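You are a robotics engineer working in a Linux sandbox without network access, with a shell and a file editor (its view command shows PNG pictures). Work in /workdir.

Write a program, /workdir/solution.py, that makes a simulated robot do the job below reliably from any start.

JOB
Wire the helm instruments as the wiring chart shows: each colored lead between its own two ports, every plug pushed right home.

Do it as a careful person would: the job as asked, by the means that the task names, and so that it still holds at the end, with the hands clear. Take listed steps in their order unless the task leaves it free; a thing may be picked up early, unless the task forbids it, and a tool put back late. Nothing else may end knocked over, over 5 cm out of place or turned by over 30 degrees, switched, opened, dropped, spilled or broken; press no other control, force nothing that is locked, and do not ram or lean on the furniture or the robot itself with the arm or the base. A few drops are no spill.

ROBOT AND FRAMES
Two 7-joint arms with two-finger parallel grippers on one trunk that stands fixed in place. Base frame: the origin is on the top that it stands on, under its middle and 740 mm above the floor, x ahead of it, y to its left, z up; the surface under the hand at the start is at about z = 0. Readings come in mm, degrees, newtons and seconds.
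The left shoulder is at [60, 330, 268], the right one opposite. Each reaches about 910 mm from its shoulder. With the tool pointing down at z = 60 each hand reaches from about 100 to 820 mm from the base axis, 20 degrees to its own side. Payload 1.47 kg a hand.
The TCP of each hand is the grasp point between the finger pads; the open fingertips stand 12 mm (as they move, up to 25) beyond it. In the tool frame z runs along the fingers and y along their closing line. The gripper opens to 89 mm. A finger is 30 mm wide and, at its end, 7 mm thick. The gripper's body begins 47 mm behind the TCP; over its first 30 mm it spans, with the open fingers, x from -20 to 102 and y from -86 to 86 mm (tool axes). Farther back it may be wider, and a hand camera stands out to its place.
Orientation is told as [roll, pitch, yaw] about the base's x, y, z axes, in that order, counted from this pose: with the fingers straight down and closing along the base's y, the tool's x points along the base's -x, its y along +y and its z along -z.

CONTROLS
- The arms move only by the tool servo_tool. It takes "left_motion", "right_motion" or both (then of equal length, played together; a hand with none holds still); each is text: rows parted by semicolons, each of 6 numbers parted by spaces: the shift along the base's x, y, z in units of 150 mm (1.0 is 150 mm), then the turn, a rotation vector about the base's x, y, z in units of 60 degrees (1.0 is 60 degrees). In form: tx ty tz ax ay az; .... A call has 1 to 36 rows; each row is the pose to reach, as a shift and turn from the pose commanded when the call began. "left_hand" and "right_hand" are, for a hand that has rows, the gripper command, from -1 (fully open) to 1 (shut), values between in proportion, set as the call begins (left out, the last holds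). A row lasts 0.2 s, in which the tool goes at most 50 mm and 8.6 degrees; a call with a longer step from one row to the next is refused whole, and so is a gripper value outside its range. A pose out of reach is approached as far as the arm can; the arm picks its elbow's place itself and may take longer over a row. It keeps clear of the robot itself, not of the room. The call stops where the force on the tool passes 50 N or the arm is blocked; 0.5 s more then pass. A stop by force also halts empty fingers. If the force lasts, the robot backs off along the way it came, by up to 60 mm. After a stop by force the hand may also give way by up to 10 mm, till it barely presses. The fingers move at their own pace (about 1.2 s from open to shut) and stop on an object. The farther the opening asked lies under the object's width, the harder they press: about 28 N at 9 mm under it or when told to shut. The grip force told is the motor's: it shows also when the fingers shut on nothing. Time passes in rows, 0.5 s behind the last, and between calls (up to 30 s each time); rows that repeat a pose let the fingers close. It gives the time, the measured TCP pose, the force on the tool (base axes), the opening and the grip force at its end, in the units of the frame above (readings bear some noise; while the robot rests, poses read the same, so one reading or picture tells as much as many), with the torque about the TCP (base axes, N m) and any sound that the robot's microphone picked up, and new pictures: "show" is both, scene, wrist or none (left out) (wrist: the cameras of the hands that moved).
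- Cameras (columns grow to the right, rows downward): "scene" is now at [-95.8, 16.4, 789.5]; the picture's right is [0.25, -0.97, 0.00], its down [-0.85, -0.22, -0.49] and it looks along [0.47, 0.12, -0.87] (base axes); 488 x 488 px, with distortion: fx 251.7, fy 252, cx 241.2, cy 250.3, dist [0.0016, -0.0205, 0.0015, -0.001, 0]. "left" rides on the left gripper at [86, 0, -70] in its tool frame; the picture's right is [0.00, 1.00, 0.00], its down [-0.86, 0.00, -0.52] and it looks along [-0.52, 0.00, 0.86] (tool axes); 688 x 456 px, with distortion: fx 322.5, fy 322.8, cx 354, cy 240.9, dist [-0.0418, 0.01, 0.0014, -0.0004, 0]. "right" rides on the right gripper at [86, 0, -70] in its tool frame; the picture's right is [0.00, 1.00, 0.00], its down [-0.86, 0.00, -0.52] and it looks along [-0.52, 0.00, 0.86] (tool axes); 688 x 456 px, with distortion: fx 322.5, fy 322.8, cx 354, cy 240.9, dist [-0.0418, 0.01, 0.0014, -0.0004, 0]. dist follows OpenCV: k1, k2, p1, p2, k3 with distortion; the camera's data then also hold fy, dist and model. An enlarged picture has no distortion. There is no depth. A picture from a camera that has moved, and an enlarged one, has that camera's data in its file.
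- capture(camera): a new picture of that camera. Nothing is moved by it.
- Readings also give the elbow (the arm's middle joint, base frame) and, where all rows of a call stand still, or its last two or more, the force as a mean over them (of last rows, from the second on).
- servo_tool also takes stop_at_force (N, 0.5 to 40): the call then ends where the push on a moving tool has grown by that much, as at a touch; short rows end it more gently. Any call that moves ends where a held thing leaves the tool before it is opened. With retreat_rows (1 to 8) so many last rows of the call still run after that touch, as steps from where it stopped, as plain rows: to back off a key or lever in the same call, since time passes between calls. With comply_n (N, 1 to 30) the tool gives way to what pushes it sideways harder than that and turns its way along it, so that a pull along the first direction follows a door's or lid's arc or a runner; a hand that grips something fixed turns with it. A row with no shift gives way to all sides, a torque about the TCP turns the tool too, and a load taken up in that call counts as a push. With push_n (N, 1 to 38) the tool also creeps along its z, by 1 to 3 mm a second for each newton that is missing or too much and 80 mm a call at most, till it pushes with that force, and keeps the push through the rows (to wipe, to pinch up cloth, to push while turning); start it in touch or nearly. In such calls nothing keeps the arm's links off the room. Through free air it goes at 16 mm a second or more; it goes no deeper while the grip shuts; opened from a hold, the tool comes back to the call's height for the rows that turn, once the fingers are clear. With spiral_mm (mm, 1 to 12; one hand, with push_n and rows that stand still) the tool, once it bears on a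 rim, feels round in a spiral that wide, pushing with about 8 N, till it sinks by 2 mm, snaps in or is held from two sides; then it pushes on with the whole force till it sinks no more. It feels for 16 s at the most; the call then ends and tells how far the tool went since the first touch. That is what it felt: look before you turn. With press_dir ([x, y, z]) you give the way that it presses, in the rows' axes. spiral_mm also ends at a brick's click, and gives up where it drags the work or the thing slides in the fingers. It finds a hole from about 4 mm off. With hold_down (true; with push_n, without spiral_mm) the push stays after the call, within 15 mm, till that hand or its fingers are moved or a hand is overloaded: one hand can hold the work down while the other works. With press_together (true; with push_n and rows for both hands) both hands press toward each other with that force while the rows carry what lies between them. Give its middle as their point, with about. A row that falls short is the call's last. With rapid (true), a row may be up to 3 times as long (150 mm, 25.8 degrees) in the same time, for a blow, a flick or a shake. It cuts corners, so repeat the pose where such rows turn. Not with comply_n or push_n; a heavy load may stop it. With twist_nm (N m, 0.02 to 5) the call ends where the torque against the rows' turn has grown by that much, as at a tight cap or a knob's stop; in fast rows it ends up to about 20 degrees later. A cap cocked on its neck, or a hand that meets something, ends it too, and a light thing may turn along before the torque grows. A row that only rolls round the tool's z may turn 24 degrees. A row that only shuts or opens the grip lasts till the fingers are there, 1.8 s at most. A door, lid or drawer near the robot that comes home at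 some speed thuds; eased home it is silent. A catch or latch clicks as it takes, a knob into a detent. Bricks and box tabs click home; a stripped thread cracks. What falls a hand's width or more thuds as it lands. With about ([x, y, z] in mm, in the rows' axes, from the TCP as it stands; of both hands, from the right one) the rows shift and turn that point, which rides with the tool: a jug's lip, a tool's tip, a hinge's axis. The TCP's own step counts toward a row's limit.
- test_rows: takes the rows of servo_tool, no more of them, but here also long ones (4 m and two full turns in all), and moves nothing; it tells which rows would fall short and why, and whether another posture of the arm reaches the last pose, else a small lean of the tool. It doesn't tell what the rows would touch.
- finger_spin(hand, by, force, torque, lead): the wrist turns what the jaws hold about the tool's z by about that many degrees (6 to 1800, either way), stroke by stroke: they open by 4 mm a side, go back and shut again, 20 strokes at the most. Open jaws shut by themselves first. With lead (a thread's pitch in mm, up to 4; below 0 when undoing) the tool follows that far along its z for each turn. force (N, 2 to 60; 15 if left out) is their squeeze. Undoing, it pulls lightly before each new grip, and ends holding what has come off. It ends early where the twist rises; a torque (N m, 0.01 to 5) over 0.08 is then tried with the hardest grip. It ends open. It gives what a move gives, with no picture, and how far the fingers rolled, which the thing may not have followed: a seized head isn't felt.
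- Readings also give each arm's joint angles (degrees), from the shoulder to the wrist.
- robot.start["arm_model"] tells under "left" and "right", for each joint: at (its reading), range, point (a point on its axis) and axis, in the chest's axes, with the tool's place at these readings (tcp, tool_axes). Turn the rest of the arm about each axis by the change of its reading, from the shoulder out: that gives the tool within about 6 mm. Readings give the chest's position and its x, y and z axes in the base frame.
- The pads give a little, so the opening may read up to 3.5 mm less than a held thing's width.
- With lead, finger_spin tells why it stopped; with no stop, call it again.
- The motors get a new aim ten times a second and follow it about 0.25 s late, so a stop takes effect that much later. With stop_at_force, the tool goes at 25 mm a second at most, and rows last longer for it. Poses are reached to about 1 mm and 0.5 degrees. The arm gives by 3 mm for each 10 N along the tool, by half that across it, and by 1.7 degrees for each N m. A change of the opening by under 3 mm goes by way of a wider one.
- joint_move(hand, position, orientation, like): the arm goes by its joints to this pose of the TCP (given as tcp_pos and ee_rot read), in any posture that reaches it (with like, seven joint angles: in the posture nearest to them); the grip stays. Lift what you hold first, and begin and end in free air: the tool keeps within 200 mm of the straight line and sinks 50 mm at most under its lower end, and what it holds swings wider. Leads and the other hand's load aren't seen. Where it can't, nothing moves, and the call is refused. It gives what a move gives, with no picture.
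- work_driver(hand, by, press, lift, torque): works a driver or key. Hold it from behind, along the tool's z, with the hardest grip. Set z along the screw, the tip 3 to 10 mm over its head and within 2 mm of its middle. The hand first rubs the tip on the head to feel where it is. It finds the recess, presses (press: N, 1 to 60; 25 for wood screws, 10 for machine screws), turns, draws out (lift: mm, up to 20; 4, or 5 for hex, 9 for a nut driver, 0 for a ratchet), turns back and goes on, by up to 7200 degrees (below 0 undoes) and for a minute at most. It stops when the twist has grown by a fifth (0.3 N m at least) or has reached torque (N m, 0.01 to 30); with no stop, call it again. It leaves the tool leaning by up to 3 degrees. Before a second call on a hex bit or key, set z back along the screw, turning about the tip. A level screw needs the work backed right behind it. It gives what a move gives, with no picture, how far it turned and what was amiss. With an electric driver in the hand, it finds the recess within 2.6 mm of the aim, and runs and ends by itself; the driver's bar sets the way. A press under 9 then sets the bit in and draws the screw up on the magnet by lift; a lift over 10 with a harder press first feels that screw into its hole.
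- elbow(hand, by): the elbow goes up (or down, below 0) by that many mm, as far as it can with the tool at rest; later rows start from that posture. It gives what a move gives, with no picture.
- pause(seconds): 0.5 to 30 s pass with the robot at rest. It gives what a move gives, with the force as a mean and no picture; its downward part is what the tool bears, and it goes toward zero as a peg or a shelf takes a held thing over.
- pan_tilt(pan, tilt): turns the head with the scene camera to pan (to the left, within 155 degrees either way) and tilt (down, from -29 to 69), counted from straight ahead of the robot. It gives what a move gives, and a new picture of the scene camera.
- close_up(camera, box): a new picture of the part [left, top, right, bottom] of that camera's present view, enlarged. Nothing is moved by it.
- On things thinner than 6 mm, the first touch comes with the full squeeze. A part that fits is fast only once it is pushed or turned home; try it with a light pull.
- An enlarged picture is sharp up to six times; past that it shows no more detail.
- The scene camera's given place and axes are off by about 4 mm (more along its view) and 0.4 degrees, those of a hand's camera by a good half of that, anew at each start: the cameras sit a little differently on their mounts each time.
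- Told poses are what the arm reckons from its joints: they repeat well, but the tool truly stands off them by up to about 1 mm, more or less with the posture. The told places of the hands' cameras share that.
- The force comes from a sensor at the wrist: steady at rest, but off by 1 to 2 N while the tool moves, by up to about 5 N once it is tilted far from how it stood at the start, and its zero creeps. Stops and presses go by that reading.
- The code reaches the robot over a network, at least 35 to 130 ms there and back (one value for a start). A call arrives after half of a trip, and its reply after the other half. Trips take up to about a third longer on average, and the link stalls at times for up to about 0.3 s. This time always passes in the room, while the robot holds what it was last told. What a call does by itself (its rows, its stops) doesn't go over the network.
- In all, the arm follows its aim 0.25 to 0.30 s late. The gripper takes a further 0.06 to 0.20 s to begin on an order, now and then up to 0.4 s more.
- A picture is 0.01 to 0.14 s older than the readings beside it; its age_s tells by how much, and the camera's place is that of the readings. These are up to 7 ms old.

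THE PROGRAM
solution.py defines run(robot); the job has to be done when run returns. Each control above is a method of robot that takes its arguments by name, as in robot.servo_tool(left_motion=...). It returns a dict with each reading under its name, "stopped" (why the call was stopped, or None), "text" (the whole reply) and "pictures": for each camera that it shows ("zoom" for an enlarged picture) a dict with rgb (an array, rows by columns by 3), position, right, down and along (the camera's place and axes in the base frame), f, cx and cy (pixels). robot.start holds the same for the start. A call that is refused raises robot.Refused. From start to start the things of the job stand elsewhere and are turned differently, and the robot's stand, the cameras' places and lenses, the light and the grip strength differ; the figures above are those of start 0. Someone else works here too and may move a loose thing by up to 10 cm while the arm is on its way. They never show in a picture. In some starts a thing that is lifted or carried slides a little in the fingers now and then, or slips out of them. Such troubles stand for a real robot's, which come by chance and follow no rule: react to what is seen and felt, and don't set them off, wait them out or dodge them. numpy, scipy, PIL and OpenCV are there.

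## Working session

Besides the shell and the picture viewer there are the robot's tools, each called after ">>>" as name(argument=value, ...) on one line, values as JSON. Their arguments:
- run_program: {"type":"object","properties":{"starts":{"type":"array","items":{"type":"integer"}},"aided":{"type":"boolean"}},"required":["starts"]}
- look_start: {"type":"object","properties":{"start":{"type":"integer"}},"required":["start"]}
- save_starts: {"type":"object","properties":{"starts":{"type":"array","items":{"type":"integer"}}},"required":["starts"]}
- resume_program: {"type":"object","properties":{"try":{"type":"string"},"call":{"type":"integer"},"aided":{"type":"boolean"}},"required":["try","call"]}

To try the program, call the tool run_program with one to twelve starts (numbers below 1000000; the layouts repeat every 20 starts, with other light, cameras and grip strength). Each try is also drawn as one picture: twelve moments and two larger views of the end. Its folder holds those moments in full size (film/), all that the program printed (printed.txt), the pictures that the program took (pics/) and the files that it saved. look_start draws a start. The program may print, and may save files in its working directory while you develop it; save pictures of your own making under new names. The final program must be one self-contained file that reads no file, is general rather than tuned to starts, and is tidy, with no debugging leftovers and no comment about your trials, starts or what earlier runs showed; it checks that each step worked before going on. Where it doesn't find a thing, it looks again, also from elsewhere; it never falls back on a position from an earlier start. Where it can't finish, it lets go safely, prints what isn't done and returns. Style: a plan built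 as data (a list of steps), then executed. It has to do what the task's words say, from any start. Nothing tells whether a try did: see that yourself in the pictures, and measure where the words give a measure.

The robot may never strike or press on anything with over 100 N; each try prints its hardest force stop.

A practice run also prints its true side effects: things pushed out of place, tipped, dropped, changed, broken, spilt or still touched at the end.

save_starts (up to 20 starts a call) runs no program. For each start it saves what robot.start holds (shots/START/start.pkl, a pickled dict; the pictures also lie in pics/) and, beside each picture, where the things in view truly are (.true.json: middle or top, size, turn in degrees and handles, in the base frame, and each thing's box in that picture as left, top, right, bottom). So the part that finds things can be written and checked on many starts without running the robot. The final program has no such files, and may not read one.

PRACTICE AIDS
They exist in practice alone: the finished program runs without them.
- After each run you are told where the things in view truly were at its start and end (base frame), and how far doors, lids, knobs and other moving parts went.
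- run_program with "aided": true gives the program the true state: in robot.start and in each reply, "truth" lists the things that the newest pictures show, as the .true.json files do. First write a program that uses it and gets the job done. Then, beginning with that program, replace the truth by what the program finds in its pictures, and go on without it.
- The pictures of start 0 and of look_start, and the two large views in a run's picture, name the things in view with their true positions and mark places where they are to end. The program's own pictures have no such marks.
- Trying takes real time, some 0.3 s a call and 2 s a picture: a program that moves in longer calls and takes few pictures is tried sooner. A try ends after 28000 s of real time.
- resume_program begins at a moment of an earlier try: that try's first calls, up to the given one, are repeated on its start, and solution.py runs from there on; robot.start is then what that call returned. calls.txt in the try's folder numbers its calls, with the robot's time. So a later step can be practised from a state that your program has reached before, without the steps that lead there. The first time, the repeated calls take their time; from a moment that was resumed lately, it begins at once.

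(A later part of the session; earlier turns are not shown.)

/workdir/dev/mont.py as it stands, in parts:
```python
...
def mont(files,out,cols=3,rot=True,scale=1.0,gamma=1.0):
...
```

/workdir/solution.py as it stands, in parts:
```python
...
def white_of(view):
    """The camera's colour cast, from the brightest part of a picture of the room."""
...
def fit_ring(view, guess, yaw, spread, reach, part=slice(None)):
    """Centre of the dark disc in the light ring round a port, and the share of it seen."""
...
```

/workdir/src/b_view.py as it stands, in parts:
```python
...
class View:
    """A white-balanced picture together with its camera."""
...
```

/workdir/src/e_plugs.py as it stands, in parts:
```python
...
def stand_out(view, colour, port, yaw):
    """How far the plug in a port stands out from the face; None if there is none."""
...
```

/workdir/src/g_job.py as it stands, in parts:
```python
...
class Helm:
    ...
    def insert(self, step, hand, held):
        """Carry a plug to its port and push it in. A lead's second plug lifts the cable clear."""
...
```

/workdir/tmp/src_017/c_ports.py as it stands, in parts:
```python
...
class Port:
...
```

>>> run_program(starts=[210,211,212,213,214,215,216,217,218,219], aided=false)

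```text
start 210: the program ran to its end; ended at 451 s after 310 calls; force stops 0; side effects: none; picture: runs/020_start210/film.png
truly, at the start (base frame, mm): blue lead middle [230.0, 136.0, 3.0]; blue plug middle [367.0, 137.0, 8.0], turned -117.0 degrees; blue plug middle [310.0, 26.0, 8.0], turned -117.0 degrees; green lead middle [284.0, 366.0, 3.0]; green plug middle [418.0, 347.0, 8.0], turned -125.0 degrees; green plug middle [347.0, 245.0, 8.0], turned -125.0 degrees; red lead middle [266.0, -183.0, 5.0]; red plug middle [390.0, -126.0, 8.0], turned -91.0 degrees; red plug middle [382.0, -250.0, 8.0], turned -94.0 degrees; yellow lead middle [246.0, -125.0, 3.0]; yellow plug middle [370.0, -76.0, 8.0], turned -96.0 degrees; yellow plug middle [359.0, -200.0, 8.0], turned -97.0 degrees; wiring chart middle [676.0, 274.0, 186.0], turned -91.0 degrees
truly, at the end (base frame, mm): blue lead middle [360.0, 213.0, 20.0]; blue plug middle [467.0, 335.0, 42.0], turned -90.0 degrees; blue plug middle [467.0, 90.0, 42.0], turned -90.0 degrees; green lead middle [356.0, 90.0, 21.0]; green plug middle [467.0, 200.0, 42.0], turned -90.0 degrees; green plug middle [467.0, -20.0, 42.0], turned -90.0 degrees; red lead middle [352.0, -173.0, 20.0]; red plug middle [465.0, -80.0, 42.0], turned -90.0 degrees; red plug middle [465.0, -267.0, 42.0], turned -90.0 degrees; yellow lead middle [352.0, -255.0, 21.0]; yellow plug middle [465.0, -163.0, 42.0], turned -90.0 degrees; yellow plug middle [465.0, -345.0, 42.0], turned -90.0 degrees; wiring chart middle [676.0, 274.0, 186.0], turned -91.0 degrees

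start 211: the program ran to its end; ended at 526 s after 355 calls; force stops 0; side effects: none; picture: runs/020_start211/film.png
truly, at the start (base frame, mm): blue lead middle [274.0, 7.0, 5.0]; blue plug middle [349.0, 123.0, 8.0], turned -57.0 degrees; blue plug middle [407.0, 14.0, 8.0], turned -62.0 degrees; green lead middle [267.0, 288.0, 3.0]; green plug middle [389.0, 349.0, 8.0], turned -91.0 degrees; green plug middle [388.0, 224.0, 8.0], turned -91.0 degrees; red lead middle [205.0, -229.0, 3.0]; red plug middle [339.0, -213.0, 8.0], turned -111.0 degrees; red plug middle [295.0, -329.0, 8.0], turned -111.0 degrees; yellow lead middle [250.0, -19.0, 3.0]; yellow plug middle [362.0, 62.0, 8.0], turned -76.0 degrees; yellow plug middle [374.0, -61.0, 8.0], turned -82.0 degrees
truly, at the end (base frame, mm): blue lead middle [360.0, 213.0, 21.0]; blue plug middle [467.0, 335.0, 42.0], turned -90.0 degrees; blue plug middle [467.0, 90.0, 43.0], turned -90.0 degrees; green lead middle [356.0, 90.0, 21.0]; green plug middle [467.0, 200.0, 42.0], turned -90.0 degrees; green plug middle [467.0, -20.0, 42.0], turned -90.0 degrees; red lead middle [352.0, -172.0, 21.0]; red plug middle [465.0, -80.0, 42.0], turned -90.0 degrees; red plug middle [465.0, -267.0, 42.0], turned -90.0 degrees; yellow lead middle [352.0, -255.0, 22.0]; yellow plug middle [465.0, -163.0, 42.0], turned -90.0 degrees; yellow plug middle [465.0, -345.0, 42.0], turned -90.0 degrees; wiring chart middle [675.0, 400.0, 186.0], turned -89.0 degrees

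start 212: the program ran to its end; ended at 592 s after 393 calls; force stops 0; side effects: none; picture: runs/020_start212/film.png
truly, at the start (base frame, mm): blue lead middle [248.0, 137.0, 3.0]; blue plug middle [372.0, 194.0, 8.0], turned -92.0 degrees; blue plug middle [367.0, 70.0, 8.0], turned -92.0 degrees; green lead middle [272.0, 225.0, 5.0]; green plug middle [329.0, 348.0, 8.0], turned -52.0 degrees; green plug middle [405.0, 251.0, 8.0], turned -52.0 degrees; red lead middle [252.0, -397.0, 3.0]; red plug middle [309.0, -275.0, 8.0], turned -52.0 degrees; red plug middle [384.0, -374.0, 8.0], turned -52.0 degrees; yellow lead middle [219.0, -44.0, 3.0]; yellow plug middle [342.0, 10.0, 8.0], turned -94.0 degrees; yellow plug middle [334.0, -114.0, 8.0], turned -94.0 degrees; wiring chart middle [681.0, 309.0, 186.0], turned -92.0 degrees
truly, at the end (base frame, mm): blue lead middle [360.0, 213.0, 22.0]; blue plug middle [467.0, 335.0, 42.0], turned -90.0 degrees; blue plug middle [467.0, 90.0, 42.0], turned -90.0 degrees; green lead middle [356.0, 90.0, 21.0]; green plug middle [466.0, 200.0, 43.0], turned -90.0 degrees; green plug middle [467.0, -20.0, 42.0], turned -90.0 degrees; red lead middle [352.0, -172.0, 21.0]; red plug middle [465.0, -80.0, 42.0], turned -90.0 degrees; red plug middle [465.0, -267.0, 42.0], turned -90.0 degrees; yellow lead middle [352.0, -254.0, 20.0]; yellow plug middle [465.0, -163.0, 42.0], turned -90.0 degrees; yellow plug middle [465.0, -345.0, 42.0], turned -90.0 degrees; wiring chart middle [681.0, 309.0, 186.0], turned -92.0 degrees

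start 213: the program ran to its end; ended at 506 s after 332 calls; force stops 0; side effects: none; picture: runs/020_start213/film.png
truly, at the start (base frame, mm): blue lead middle [280.0, 145.0, 3.0]; blue plug middle [398.0, 212.0, 8.0], turned -87.0 degrees; blue plug middle [404.0, 88.0, 8.0], turned -87.0 degrees; green lead middle [257.0, 333.0, 3.0]; green plug middle [382.0, 388.0, 8.0], turned -93.0 degrees; green plug middle [374.0, 264.0, 8.0], turned -93.0 degrees; red lead middle [285.0, -178.0, 3.0]; red plug middle [419.0, -173.0, 8.0], turned -115.0 degrees; red plug middle [367.0, -285.0, 8.0], turned -115.0 degrees; yellow lead middle [228.0, -2.0, 3.0]; yellow plug middle [361.0, 16.0, 8.0], turned -110.0 degrees; yellow plug middle [320.0, -101.0, 8.0], turned -110.0 degrees
truly, at the end (base frame, mm): blue lead middle [360.0, 263.0, 21.0]; blue plug middle [467.0, 385.0, 42.0], turned -90.0 degrees; blue plug middle [467.0, 140.0, 42.0], turned -90.0 degrees; green lead middle [356.0, 139.0, 20.0]; green plug middle [467.0, 250.0, 42.0], turned -90.0 degrees; green plug middle [467.0, 30.0, 42.0], turned -90.0 degrees; red lead middle [352.0, -124.0, 21.0]; red plug middle [465.0, -30.0, 42.0], turned -90.0 degrees; red plug middle [465.0, -217.0, 42.0], turned -90.0 degrees; yellow lead middle [352.0, -205.0, 21.0]; yellow plug middle [465.0, -113.0, 42.0], turned -90.0 degrees; yellow plug middle [465.0, -295.0, 42.0], turned -90.0 degrees; wiring chart middle [674.0, 343.0, 186.0], turned -92.0 degrees

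start 214: the program ran to its end; ended at 422 s after 289 calls; force stops 0; side effects: none; picture: runs/020_start214/film.png
truly, at the start (base frame, mm): blue lead middle [291.0, 126.0, 3.0]; blue plug middle [406.0, 201.0, 8.0], turned -84.0 degrees; blue plug middle [418.0, 77.0, 8.0], turned -84.0 degrees; green lead middle [224.0, 162.0, 5.0]; green plug middle [333.0, 242.0, 8.0], turned -81.0 degrees; green plug middle [353.0, 120.0, 8.0], turned -81.0 degrees; red lead middle [216.0, -212.0, 3.0]; red plug middle [351.0, -214.0, 8.0], turned -118.0 degrees; red plug middle [292.0, -323.0, 8.0], turned -118.0 degrees; yellow lead middle [295.0, -28.0, 3.0]; yellow plug middle [419.0, 22.0, 8.0], turned -96.0 degrees; yellow plug middle [407.0, -102.0, 8.0], turned -96.0 degrees
truly, at the end (base frame, mm): blue lead middle [360.0, 213.0, 21.0]; blue plug middle [467.0, 335.0, 42.0], turned -90.0 degrees; blue plug middle [467.0, 90.0, 42.0], turned -90.0 degrees; green lead middle [356.0, 90.0, 21.0]; green plug middle [467.0, 200.0, 42.0], turned -90.0 degrees; green plug middle [467.0, -20.0, 42.0], turned -90.0 degrees; red lead middle [352.0, -173.0, 21.0]; red plug middle [465.0, -80.0, 42.0], turned -90.0 degrees; red plug middle [465.0, -267.0, 42.0], turned -90.0 degrees; yellow lead middle [352.0, -255.0, 22.0]; yellow plug middle [465.0, -163.0, 42.0], turned -90.0 degrees; yellow plug middle [465.0, -345.0, 42.0], turned -90.0 degrees; wiring chart middle [682.0, 316.0, 186.0], turned -91.0 degrees

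start 215: the program ran to its end; ended at 469 s after 326 calls; force stops 0; side effects: none; picture: runs/020_start215/film.png
truly, at the start (base frame, mm): blue lead middle [233.0, -7.0, 3.0]; blue plug middle [291.0, 104.0, 8.0], turned -59.0 degrees; blue plug middle [378.0, 12.0, 8.0], turned -58.0 degrees; green lead middle [253.0, 363.0, 3.0]; green plug middle [358.0, 449.0, 8.0], turned -78.0 degrees; green plug middle [384.0, 328.0, 8.0], turned -78.0 degrees; red lead middle [263.0, -227.0, 3.0]; red plug middle [342.0, -118.0, 8.0], turned -63.0 degrees; red plug middle [397.0, -229.0, 8.0], turned -63.0 degrees; yellow lead middle [235.0, -29.0, 5.0]; yellow plug middle [328.0, 69.0, 8.0], turned -71.0 degrees; yellow plug middle [367.0, -49.0, 8.0], turned -71.0 degrees; wiring chart middle [682.0, 506.0, 186.0], turned -93.0 degrees
truly, at the end (base frame, mm): blue lead middle [360.0, 313.0, 20.0]; blue plug middle [467.0, 435.0, 42.0], turned -90.0 degrees; blue plug middle [467.0, 190.0, 42.0], turned -90.0 degrees; green lead middle [356.0, 189.0, 21.0]; green plug middle [467.0, 300.0, 42.0], turned -90.0 degrees; green plug middle [467.0, 80.0, 42.0], turned -90.0 degrees; red lead middle [352.0, -73.0, 21.0]; red plug middle [465.0, 20.0, 42.0], turned -90.0 degrees; red plug middle [465.0, -167.0, 42.0], turned -90.0 degrees; yellow lead middle [352.0, -155.0, 20.0]; yellow plug middle [465.0, -63.0, 42.0], turned -90.0 degrees; yellow plug middle [465.0, -245.0, 42.0], turned -90.0 degrees

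start 216: the program ran to its end; ended at 410 s after 288 calls; force stops 0; side effects: none; picture: runs/020_start216/film.png
truly, at the start (base frame, mm): blue lead middle [246.0, -20.0, 3.0]; blue plug middle [337.0, 82.0, 8.0], turned -72.0 degrees; blue plug middle [379.0, -35.0, 8.0], turned -68.0 degrees; green lead middle [263.0, 307.0, 3.0]; green plug middle [376.0, 383.0, 8.0], turned -83.0 degrees; green plug middle [391.0, 260.0, 8.0], turned -83.0 degrees; red lead middle [287.0, -320.0, 3.0]; red plug middle [348.0, -200.0, 8.0], turned -55.0 degrees; red plug middle [420.0, -301.0, 8.0], turned -55.0 degrees; yellow lead middle [224.0, -55.0, 5.0]; yellow plug middle [355.0, 12.0, 8.0], turned -84.0 degrees; yellow plug middle [331.0, -130.0, 8.0], turned -95.0 degrees
truly, at the end (base frame, mm): blue lead middle [360.0, 263.0, 21.0]; blue plug middle [467.0, 385.0, 42.0], turned -90.0 degrees; blue plug middle [467.0, 140.0, 42.0], turned -90.0 degrees; green lead middle [356.0, 140.0, 20.0]; green plug middle [467.0, 250.0, 42.0], turned -90.0 degrees; green plug middle [467.0, 30.0, 42.0], turned -90.0 degrees; red lead middle [352.0, -123.0, 21.0]; red plug middle [465.0, -30.0, 42.0], turned -90.0 degrees; red plug middle [465.0, -217.0, 42.0], turned -90.0 degrees; yellow lead middle [352.0, -203.0, 21.0]; yellow plug middle [465.0, -113.0, 43.0], turned -90.0 degrees; yellow plug middle [465.0, -295.0, 42.0], turned -90.0 degrees

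start 217: the program ran to its end; ended at 428 s after 299 calls; force stops 0; side effects: none; picture: runs/020_start217/film.png
truly, at the start (base frame, mm): blue lead middle [234.0, -29.0, 3.0]; blue plug middle [341.0, 55.0, 8.0], turned -79.0 degrees; blue plug middle [364.0, -67.0, 8.0], turned -79.0 degrees; green lead middle [214.0, 169.0, 3.0]; green plug middle [318.0, 258.0, 8.0], turned -77.0 degrees; green plug middle [347.0, 137.0, 8.0], turned -77.0 degrees; red lead middle [278.0, -232.0, 5.0]; red plug middle [412.0, -207.0, 8.0], turned -108.0 degrees; red plug middle [371.0, -328.0, 8.0], turned -104.0 degrees; yellow lead middle [278.0, -213.0, 3.0]; yellow plug middle [391.0, -139.0, 8.0], turned -84.0 degrees; yellow plug middle [402.0, -263.0, 8.0], turned -83.0 degrees; wiring chart middle [684.0, 154.0, 186.0], turned -92.0 degrees
truly, at the end (base frame, mm): blue lead middle [360.0, 113.0, 20.0]; blue plug middle [467.0, 235.0, 42.0], turned -90.0 degrees; blue plug middle [467.0, -10.0, 42.0], turned -90.0 degrees; green lead middle [356.0, -11.0, 20.0]; green plug middle [467.0, 100.0, 42.0], turned -90.0 degrees; green plug middle [467.0, -120.0, 42.0], turned -90.0 degrees; red lead middle [352.0, -275.0, 20.0]; red plug middle [465.0, -180.0, 42.0], turned -90.0 degrees; red plug middle [465.0, -367.0, 42.0], turned -90.0 degrees; yellow lead middle [352.0, -355.0, 22.0]; yellow plug middle [465.0, -263.0, 43.0], turned -89.0 degrees; yellow plug middle [465.0, -445.0, 42.0], turned -90.0 degrees; wiring chart middle [684.0, 154.0, 186.0], turned -92.0 degrees

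start 218: the program ran to its end; ended at 389 s after 284 calls; force stops 0; side effects: none; picture: runs/020_start218/film.png
truly, at the start (base frame, mm): blue lead middle [259.0, 82.0, 3.0]; blue plug middle [346.0, 186.0, 8.0], turned -67.0 degrees; blue plug middle [395.0, 72.0, 8.0], turned -67.0 degrees; green lead middle [279.0, 325.0, 3.0]; green plug middle [384.0, 411.0, 8.0], turned -78.0 degrees; green plug middle [411.0, 290.0, 8.0], turned -78.0 degrees; red lead middle [204.0, -215.0, 4.0]; red plug middle [338.0, -221.0, 8.0], turned -119.0 degrees; red plug middle [278.0, -328.0, 8.0], turned -120.0 degrees; yellow lead middle [217.0, -110.0, 4.0]; yellow plug middle [349.0, -45.0, 8.0], turned -87.0 degrees; yellow plug middle [322.0, -173.0, 8.0], turned -85.0 degrees
truly, at the end (base frame, mm): blue lead middle [360.0, 213.0, 21.0]; blue plug middle [467.0, 335.0, 42.0], turned -90.0 degrees; blue plug middle [467.0, 90.0, 42.0], turned -90.0 degrees; green lead middle [356.0, 90.0, 21.0]; green plug middle [467.0, 200.0, 43.0], turned -90.0 degrees; green plug middle [467.0, -20.0, 42.0], turned -90.0 degrees; red lead middle [352.0, -173.0, 21.0]; red plug middle [465.0, -80.0, 42.0], turned -90.0 degrees; red plug middle [465.0, -267.0, 42.0], turned -90.0 degrees; yellow lead middle [352.0, -255.0, 21.0]; yellow plug middle [465.0, -163.0, 42.0], turned -90.0 degrees; yellow plug middle [465.0, -345.0, 42.0], turned -90.0 degrees; wiring chart middle [694.0, 296.0, 186.0], turned -87.0 degrees

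start 219: the program ran to its end; ended at 404 s after 273 calls; force stops 0; side effects: none; picture: runs/020_start219/film.png
truly, at the start (base frame, mm): blue lead middle [253.0, 159.0, 6.0]; blue plug middle [382.0, 117.0, 8.0], turned -135.0 degrees; blue plug middle [295.0, 30.0, 8.0], turned -133.0 degrees; green lead middle [251.0, 240.0, 3.0]; green plug middle [316.0, 362.0, 8.0], turned -52.0 degrees; green plug middle [388.0, 254.0, 8.0], turned -62.0 degrees; red lead middle [184.0, -180.0, 3.0]; red plug middle [316.0, -202.0, 8.0], turned -127.0 degrees; red plug middle [242.0, -302.0, 8.0], turned -127.0 degrees; yellow lead middle [254.0, -41.0, 8.0]; yellow plug middle [371.0, 15.0, 8.0], turned -91.0 degrees; yellow plug middle [369.0, -109.0, 8.0], turned -91.0 degrees
truly, at the end (base frame, mm): blue lead middle [360.0, 212.0, 20.0]; blue plug middle [467.0, 335.0, 42.0], turned -90.0 degrees; blue plug middle [467.0, 90.0, 42.0], turned -90.0 degrees; green lead middle [356.0, 90.0, 21.0]; green plug middle [467.0, 200.0, 42.0], turned -90.0 degrees; green plug middle [467.0, -20.0, 42.0], turned -90.0 degrees; red lead middle [352.0, -172.0, 21.0]; red plug middle [465.0, -80.0, 42.0], turned -90.0 degrees; red plug middle [465.0, -267.0, 42.0], turned -90.0 degrees; yellow lead middle [355.0, -250.0, 24.0]; yellow plug middle [465.0, -163.0, 42.0], turned -90.0 degrees; yellow plug middle [465.0, -345.0, 42.0], turned -90.0 degrees; wiring chart middle [683.0, 339.0, 186.0], turned -91.0 degrees
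```

```bash
cd /workdir && for d in runs/020_start*; do echo -n "$d printed: $(wc -c < $d/printed.txt); "; cmp $d/solution.py solution.py && echo same; done; ls runs/020_start212/pics | head -8; ls runs/020_start212/pics | wc -l; ls runs/020_start212/pics | tail -20; f=$(ls runs/020_start212/pics/*zoom*.json | tail -1); cat $f; echo; cat dev/pics.py; awk '{print $4}' runs/020_start212/calls.txt | sort | uniq -c
```

```text
runs/020_start210 printed: 0; same
runs/020_start211 printed: 0; same
runs/020_start212 printed: 0; same
runs/020_start213 printed: 0; same
runs/020_start214 printed: 0; same
runs/020_start215 printed: 0; same
runs/020_start216 printed: 0; same
runs/020_start217 printed: 0; same
runs/020_start218 printed: 0; same
runs/020_start219 printed: 0; same
000_left.json
000_left.png
000_right.json
000_right.png
000_scene.json
000_scene.png
005_zoom.json
005_zoom.png
178
397_zoom.json
397_zoom.png
405_zoom.json
405_zoom.png
410_zoom.json
410_zoom.png
414_zoom.json
414_zoom.png
418_zoom.json
418_zoom.png
422_zoom.json
422_zoom.png
428_zoom.json
428_zoom.png
432_zoom.json
432_zoom.png
436_zoom.json
436_zoom.png
440_zoom.json
440_zoom.png
{"position": [362.6, -345.2, 221.4], "right": [0.0026, 1.0, -0.0041], "down": [0.8577, -0.0001, 0.5143], "along": [0.5143, -0.0049, -0.8576], "f": 952.6, "cx": 330.2, "cy": 247.0, "age_s": 0.029}
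# python3 dev/pics.py cols scale run:call,call,... [run:...]   (call numbers as in log.txt; nearest picture at or before)
import sys,pickle,cv2,numpy as np
sys.path.insert(0,'dev');from mont import mont
ims=[]
for a in sys.argv[3:]:
    r,cs=a.split(':');st,calls=pickle.load(open(f'runs/{r}/rec.pkl','rb'))
    for c in cs.split(','):
        k=int(c)
        while not(isinstance(calls[k-1][2],dict) and calls[k-1][2]['pictures']):k-=1
        for n,p in calls[k-1][2]['pictures'].items():
            im=cv2.imdecode(p['rgb'],1)[::-1,::-1,::-1].copy();im=(255*(im/255.)**.75).astype(np.uint8)
            cv2.putText(im,f'{r} {k} {calls[k-1][1]["camera"]}',(4,22),0,0.8,(0,255,255),2);ims.append(im)
mont(ims,'tmp/m.png',int(sys.argv[1]),False,float(sys.argv[2]))
     31 capture
     55 close_up
      2 joint_move
    288 servo_tool
     17 test_rows
```

View /workdir/runs/020_start212/film.png

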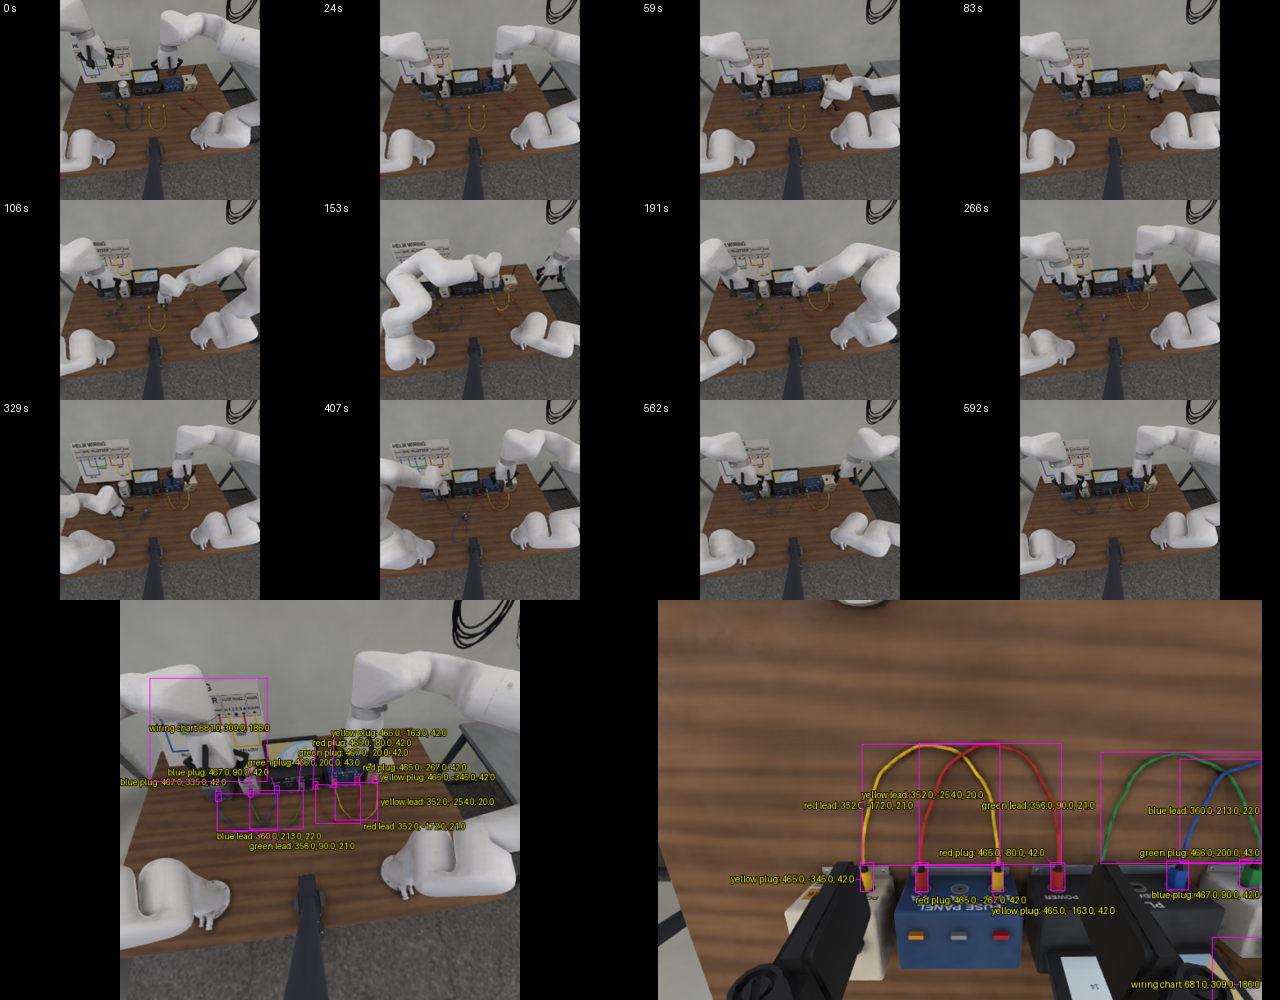

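```bash
cd /workdir && cat > tmp/final_audit.py <<'E'
import glob,json,cv2,numpy as np,sys
sys.path.insert(0,'dev');from mont import mont
def load(p,label):
    im=cv2.imread(p[:-5]+'.png')[::-1,::-1].copy();im=(255*(im/255.)**.75).astype(np.uint8)
    cv2.putText(im,label,(4,26),0,0.9,(0,255,255),2);return im
retries=[]
for d in sorted(glob.glob('runs/019_start*')+glob.glob('runs/020_start*')):
    f0=json.load(open(d+'/pics/000_left.json'))['f']
    aims=[];insp=[]
    for p in sorted(glob.glob(d+'/pics/*_zoom.json')):
        j=json.load(open(p));z=j['f']/f0
        if abs(z-2.1)<0.06:aims.append((p,j))
        if abs(z-3.0)<0.1:insp.append((p,j))
    ys=[round(j['position'][1]) for p,j in aims]
    rep=[i for i,y in enumerate(ys) if any(abs(y-y2)<12 for y2 in ys[i+1:])]
    print(d,'aims',len(aims),'inspections',len(insp),'repeated',[(aims[i][0][-13:-10],ys[i]) for i in rep])
    retries+=[load(aims[i][0],d[-3:]+' pic '+aims[i][0][-13:-10]) for i in rep]
    if d.endswith('212'):
        mont([load(p,'212 y=%d'%j['position'][1]) for p,j in insp[-8:-4]],'tmp/audit_212.png',2,False,0.9)
if retries: mont(retries,'tmp/audit_retries.png',3,False,0.62)
E
python3 tmp/final_audit.py
```

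```text
runs/019_start200 aims 2 inspections 16 repeated []
runs/019_start201 aims 3 inspections 16 repeated []
runs/019_start202 aims 0 inspections 16 repeated []
runs/019_start203 aims 1 inspections 16 repeated []
runs/019_start204 aims 0 inspections 16 repeated []
runs/019_start205 aims 1 inspections 16 repeated []
runs/019_start206 aims 2 inspections 16 repeated []
runs/019_start207 aims 2 inspections 16 repeated []
runs/019_start208 aims 5 inspections 16 repeated []
runs/019_start209 aims 1 inspections 16 repeated []
runs/020_start210 aims 0 inspections 16 repeated []
runs/020_start211 aims 3 inspections 16 repeated []
runs/020_start212 aims 2 inspections 16 repeated []
runs/020_start213 aims 0 inspections 16 repeated []
runs/020_start214 aims 1 inspections 16 repeated []
runs/020_start215 aims 3 inspections 16 repeated []
runs/020_start216 aims 2 inspections 16 repeated []
runs/020_start217 aims 1 inspections 16 repeated []
runs/020_start218 aims 1 inspections 16 repeated []
runs/020_start219 aims 0 inspections 16 repeated []
```

```bash
cd /workdir && python3 - <<'E'
import glob,json
d='runs/019_start204'
f0=json.load(open(d+'/pics/000_left.json'))['f']
print([(round(j['f']/f0,2),round(j['position'][0]),round(j['position'][2])) for j in (json.load(open(p)) for p in sorted(glob.glob(d+'/pics/*_zoom.json')))])
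E
```

```text
[(1.64, 222, 303), (1.64, 221, 304), (2.47, 240, 189), (2.56, 240, 189), (2.47, 240, 189), (2.47, 240, 190), (2.56, 240, 190), (2.47, 240, 190), (2.26, 232, 172), (2.26, 300, 172), (2.03, 304, 148), (2.95, 363, 221), (2.26, 301, 172), (2.03, 305, 148), (2.95, 362, 222), (2.26, 143, 171), (1.71, 194, 247), (2.03, 306, 148), (2.96, 363, 222), (2.26, 262, 170), (1.72, 238, 245), (2.25, 265, 121), (2.04, 306, 150), (2.95, 364, 221), (2.26, 332, 171), (2.26, 301, 170), (2.03, 306, 148), (2.96, 364, 221), (2.25, 325, 170), (2.03, 304, 146), (2.26, 289, 171), (2.03, 304, 147), (2.95, 364, 221), (2.26, 186, 170), (1.72, 247, 246), (2.03, 303, 148), (2.95, 363, 221), (2.25, 274, 170), (1.72, 245, 245), (1.72, 332, 245), (2.25, 268, 121), (2.03, 303, 150), (2.96, 363, 221), (2.96, 364, 220), (2.96, 364, 221), (2.96, 364, 221), (2.96, 364, 221), (2.96, 362, 221), (2.95, 363, 222), (2.95, 364, 220), (2.95, 362, 221)]
```

View /workdir/tmp/audit_212.png

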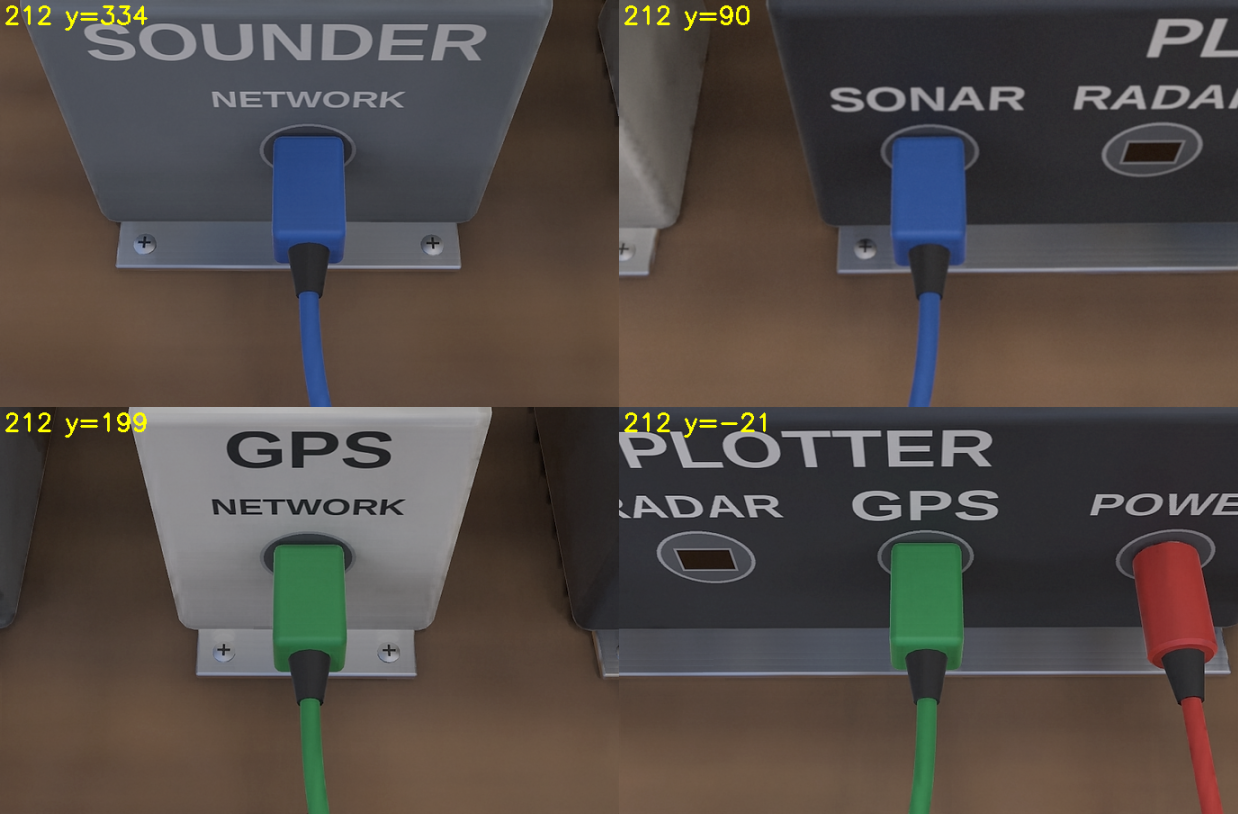

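```bash
cd /workdir && sed -i 's/abs(z-2.1)<0.06/abs(z-2.04)<0.11/' tmp/final_audit.py && python3 tmp/final_audit.py && python3 - <<'E'
import glob,json,cv2,numpy as np,solution as S
d='runs/020_start212'
ps=sorted(glob.glob(d+'/pics/*_zoom.json'))[-8:]
for p,(c,y) in zip(ps,[('blue',335),('blue',90),('green',200),('green',-20),('red',-80),('red',-267),('yellow',-163),('yellow',-345)]):
    j=json.load(open(p));j['rgb']=cv2.imread(p[:-5]+'.png')[:,:,::-1]
    print(c,y,round(S.stand_out(S.View(j),c,S.Port(np.array([479.,y,42.]),'box' if c in('blue','green') else 'barrel',1),0.),2))
E
rm -rf __pycache__
```

```text
runs/019_start200 aims 9 inspections 16 repeated [('057', 435)]
runs/019_start201 aims 8 inspections 16 repeated []
runs/019_start202 aims 10 inspections 16 repeated [('113', -399), ('138', -214)]
runs/019_start203 aims 9 inspections 16 repeated [('165', -164)]
runs/019_start204 aims 9 inspections 16 repeated [('218', 192)]
runs/019_start205 aims 8 inspections 16 repeated []
runs/019_start206 aims 8 inspections 16 repeated []
runs/019_start207 aims 8 inspections 16 repeated []
runs/019_start208 aims 8 inspections 16 repeated []
runs/019_start209 aims 8 inspections 16 repeated []
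runs/020_start210 aims 8 inspections 16 repeated []
runs/020_start211 aims 8 inspections 16 repeated []
runs/020_start212 aims 8 inspections 16 repeated []
runs/020_start213 aims 8 inspections 16 repeated []
runs/020_start214 aims 8 inspections 16 repeated []
runs/020_start215 aims 8 inspections 16 repeated []
runs/020_start216 aims 8 inspections 16 repeated []
runs/020_start217 aims 8 inspections 16 repeated []
runs/020_start218 aims 8 inspections 16 repeated []
runs/020_start219 aims 8 inspections 16 repeated []
blue 335 1.4
blue 90 -0.27
green 200 1.4
green -20 1.4
red -80 0.01
red -267 -0.01
yellow -163 1.4
yellow -345 0.17
```

```bash
cd /workdir && python3 -B - <<'E'
import glob,json,cv2,numpy as np,solution as S
d='runs/020_start212'
ps=sorted(glob.glob(d+'/pics/*_zoom.json'))[-8:]
for p,(c,y) in zip(ps,[('blue',335),('blue',90),('green',200),('green',-20),('red',-80),('red',-267),('yellow',-163),('yellow',-345)]):
    j=json.load(open(p));j['rgb']=cv2.imread(p[:-5]+'.png')[:,:,::-1]
    print(c,y,round(S.stand_out(S.View(j),c,S.Port(np.array([474.,y,42.]),'box' if c in('blue','green') else 'barrel',1),0.),2))
E
cmp runs/019_start200/solution.py solution.py && echo "deliverable is the file that was tried"
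```

```text
blue 335 1.4
blue 90 -5.39
green 200 1.4
green -20 1.4
red -80 -5.51
red -267 -5.34
yellow -163 1.4
yellow -345 -5.37
deliverable is the file that was tried
```

View /workdir/tmp/audit_retries.png

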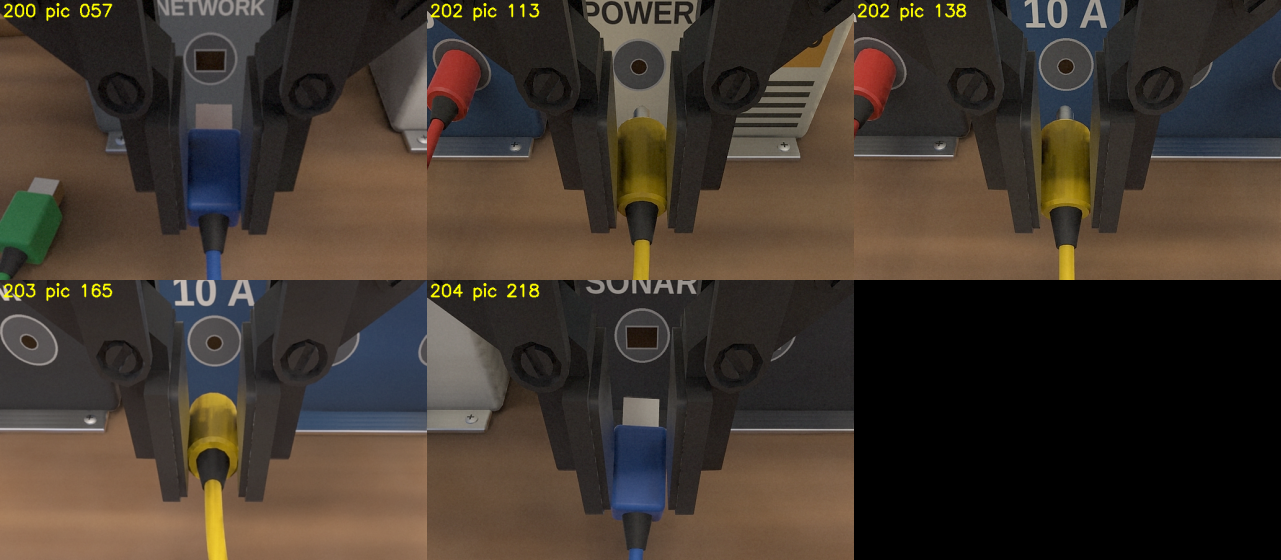

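```bash
cd /workdir && cmp runs/020_start219/solution.py solution.py && echo "deliverable unchanged" && cat > tmp/measure212.py <<'E'
import glob,json,cv2,numpy as np,sys
sys.path.insert(0,'.')
import solution as S
def pic(p):
    j=json.load(open(p));j['rgb']=cv2.imread(p[:-5]+'.png')[:,:,::-1];return j
d='runs/020_start212'
zs=sorted(glob.glob(d+'/pics/*_zoom.json'))
whites={s:S.white_of(S.View(pic(p))) for s,p in zip(('left','right'),zs[:2])}
print({k:v.round(3) for k,v in whites.items()})
for p,(c,y) in zip(zs[-8:],[('blue',335),('blue',90),('green',200),('green',-20),('red',-80),('red',-267),('yellow',-163),('yellow',-345)]):
    row=[]
    for side,w in whites.items():
        v=S.View(pic(p),0.0,w)
        # the ring is searched for in the picture itself, so no face position is assumed
        fits=[S.fit_ring(v,np.array([x,y+dy,42.]),0.,[2,1,.05],.8,part=slice(25)) for x in np.arange(472,488,1.) for dy in range(-5,6)]
        centre,share=max(fits,key=lambda f:f[1])
        out=S.stand_out(v,c,S.Port(centre,'box' if c in('blue','green') else 'barrel',1),0.)
        row.append(f'{side} white: ring {centre[:2].round(1)} seen {share:.2f} out {out if out is None else round(out,2)}')
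    print(c,y,' | '.join(row))
E
python3 -B tmp/measure212.py
```

```text
deliverable unchanged
{'left': array([1.032, 0.994, 0.975], dtype=float32), 'right': array([1.034, 1.005, 0.961], dtype=float32)}
blue 335 left white: ring [477.1 330.6] seen 1.00 out -0.26 | right white: ring [477.1 330.6] seen 1.00 out -0.25
blue 90 left white: ring [479.3  91.9] seen 1.00 out -0.19 | right white: ring [479.3  91.9] seen 1.00 out -0.18
green 200 left white: ring [477.1 195. ] seen 1.00 out 0.1 | right white: ring [477.1 195. ] seen 1.00 out 0.1
green -20 left white: ring [476.2 -25.1] seen 1.00 out -0.13 | right white: ring [476.2 -25.1] seen 1.00 out -0.12
red -80 left white: ring [479.8 -78.2] seen 1.00 out 0.04 | right white: ring [479.8 -78.2] seen 1.00 out 0.03
red -267 left white: ring [ 479.6 -265.1] seen 1.00 out 0.01 | right white: ring [ 479.6 -265.1] seen 1.00 out 0.01
yellow -163 left white: ring [ 475.7 -168.1] seen 1.00 out -0.45 | right white: ring [ 475.7 -168.1] seen 1.00 out -0.45
yellow -345 left white: ring [ 479.8 -343.2] seen 1.00 out 0.24 | right white: ring [ 479.8 -343.2] seen 1.00 out 0.22
```

```bash
cd /workdir && python3 -B - <<'E'
import glob,json
# what followed each repeated approach: another aim at once, or a survey and a new pick
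for d,n in (('019_start200',57),('019_start202',113),('019_start202',138),('019_start203',165),('019_start204',218)):
    f0=json.load(open(f'runs/{d}/pics/000_left.json'))['f']
    ps=[p for p in sorted(glob.glob(f'runs/{d}/pics/*.json')) if int(p.split('/')[-1][:3])>=n][:6]
    print(d,[(p.split('/')[-1][:-5],round(json.load(open(p))['f']/f0,2)) for p in ps])
E
```

```text
019_start200 [('057_zoom', 2.03), ('067_left', 1.0), ('068_right', 1.0), ('072_zoom', 2.26), ('083_zoom', 2.03), ('092_zoom', 2.95)]
019_start202 [('113_zoom', 2.03), ('122_left', 1.0), ('123_right', 1.0), ('128_zoom', 2.26), ('138_zoom', 2.03), ('149_left', 1.0)]
019_start202 [('138_zoom', 2.03), ('149_left', 1.0), ('150_right', 1.0), ('153_zoom', 2.26), ('159_zoom', 2.25), ('168_left', 1.0)]
019_start203 [('165_zoom', 2.04), ('174_left', 1.0), ('175_right', 1.0), ('177_left', 1.0), ('179_right', 1.0), ('181_left', 1.0)]
019_start204 [('218_zoom', 2.03), ('226_left', 1.0), ('227_right', 1.0), ('230_zoom', 2.26), ('240_zoom', 2.03), ('247_zoom', 2.95)]
```

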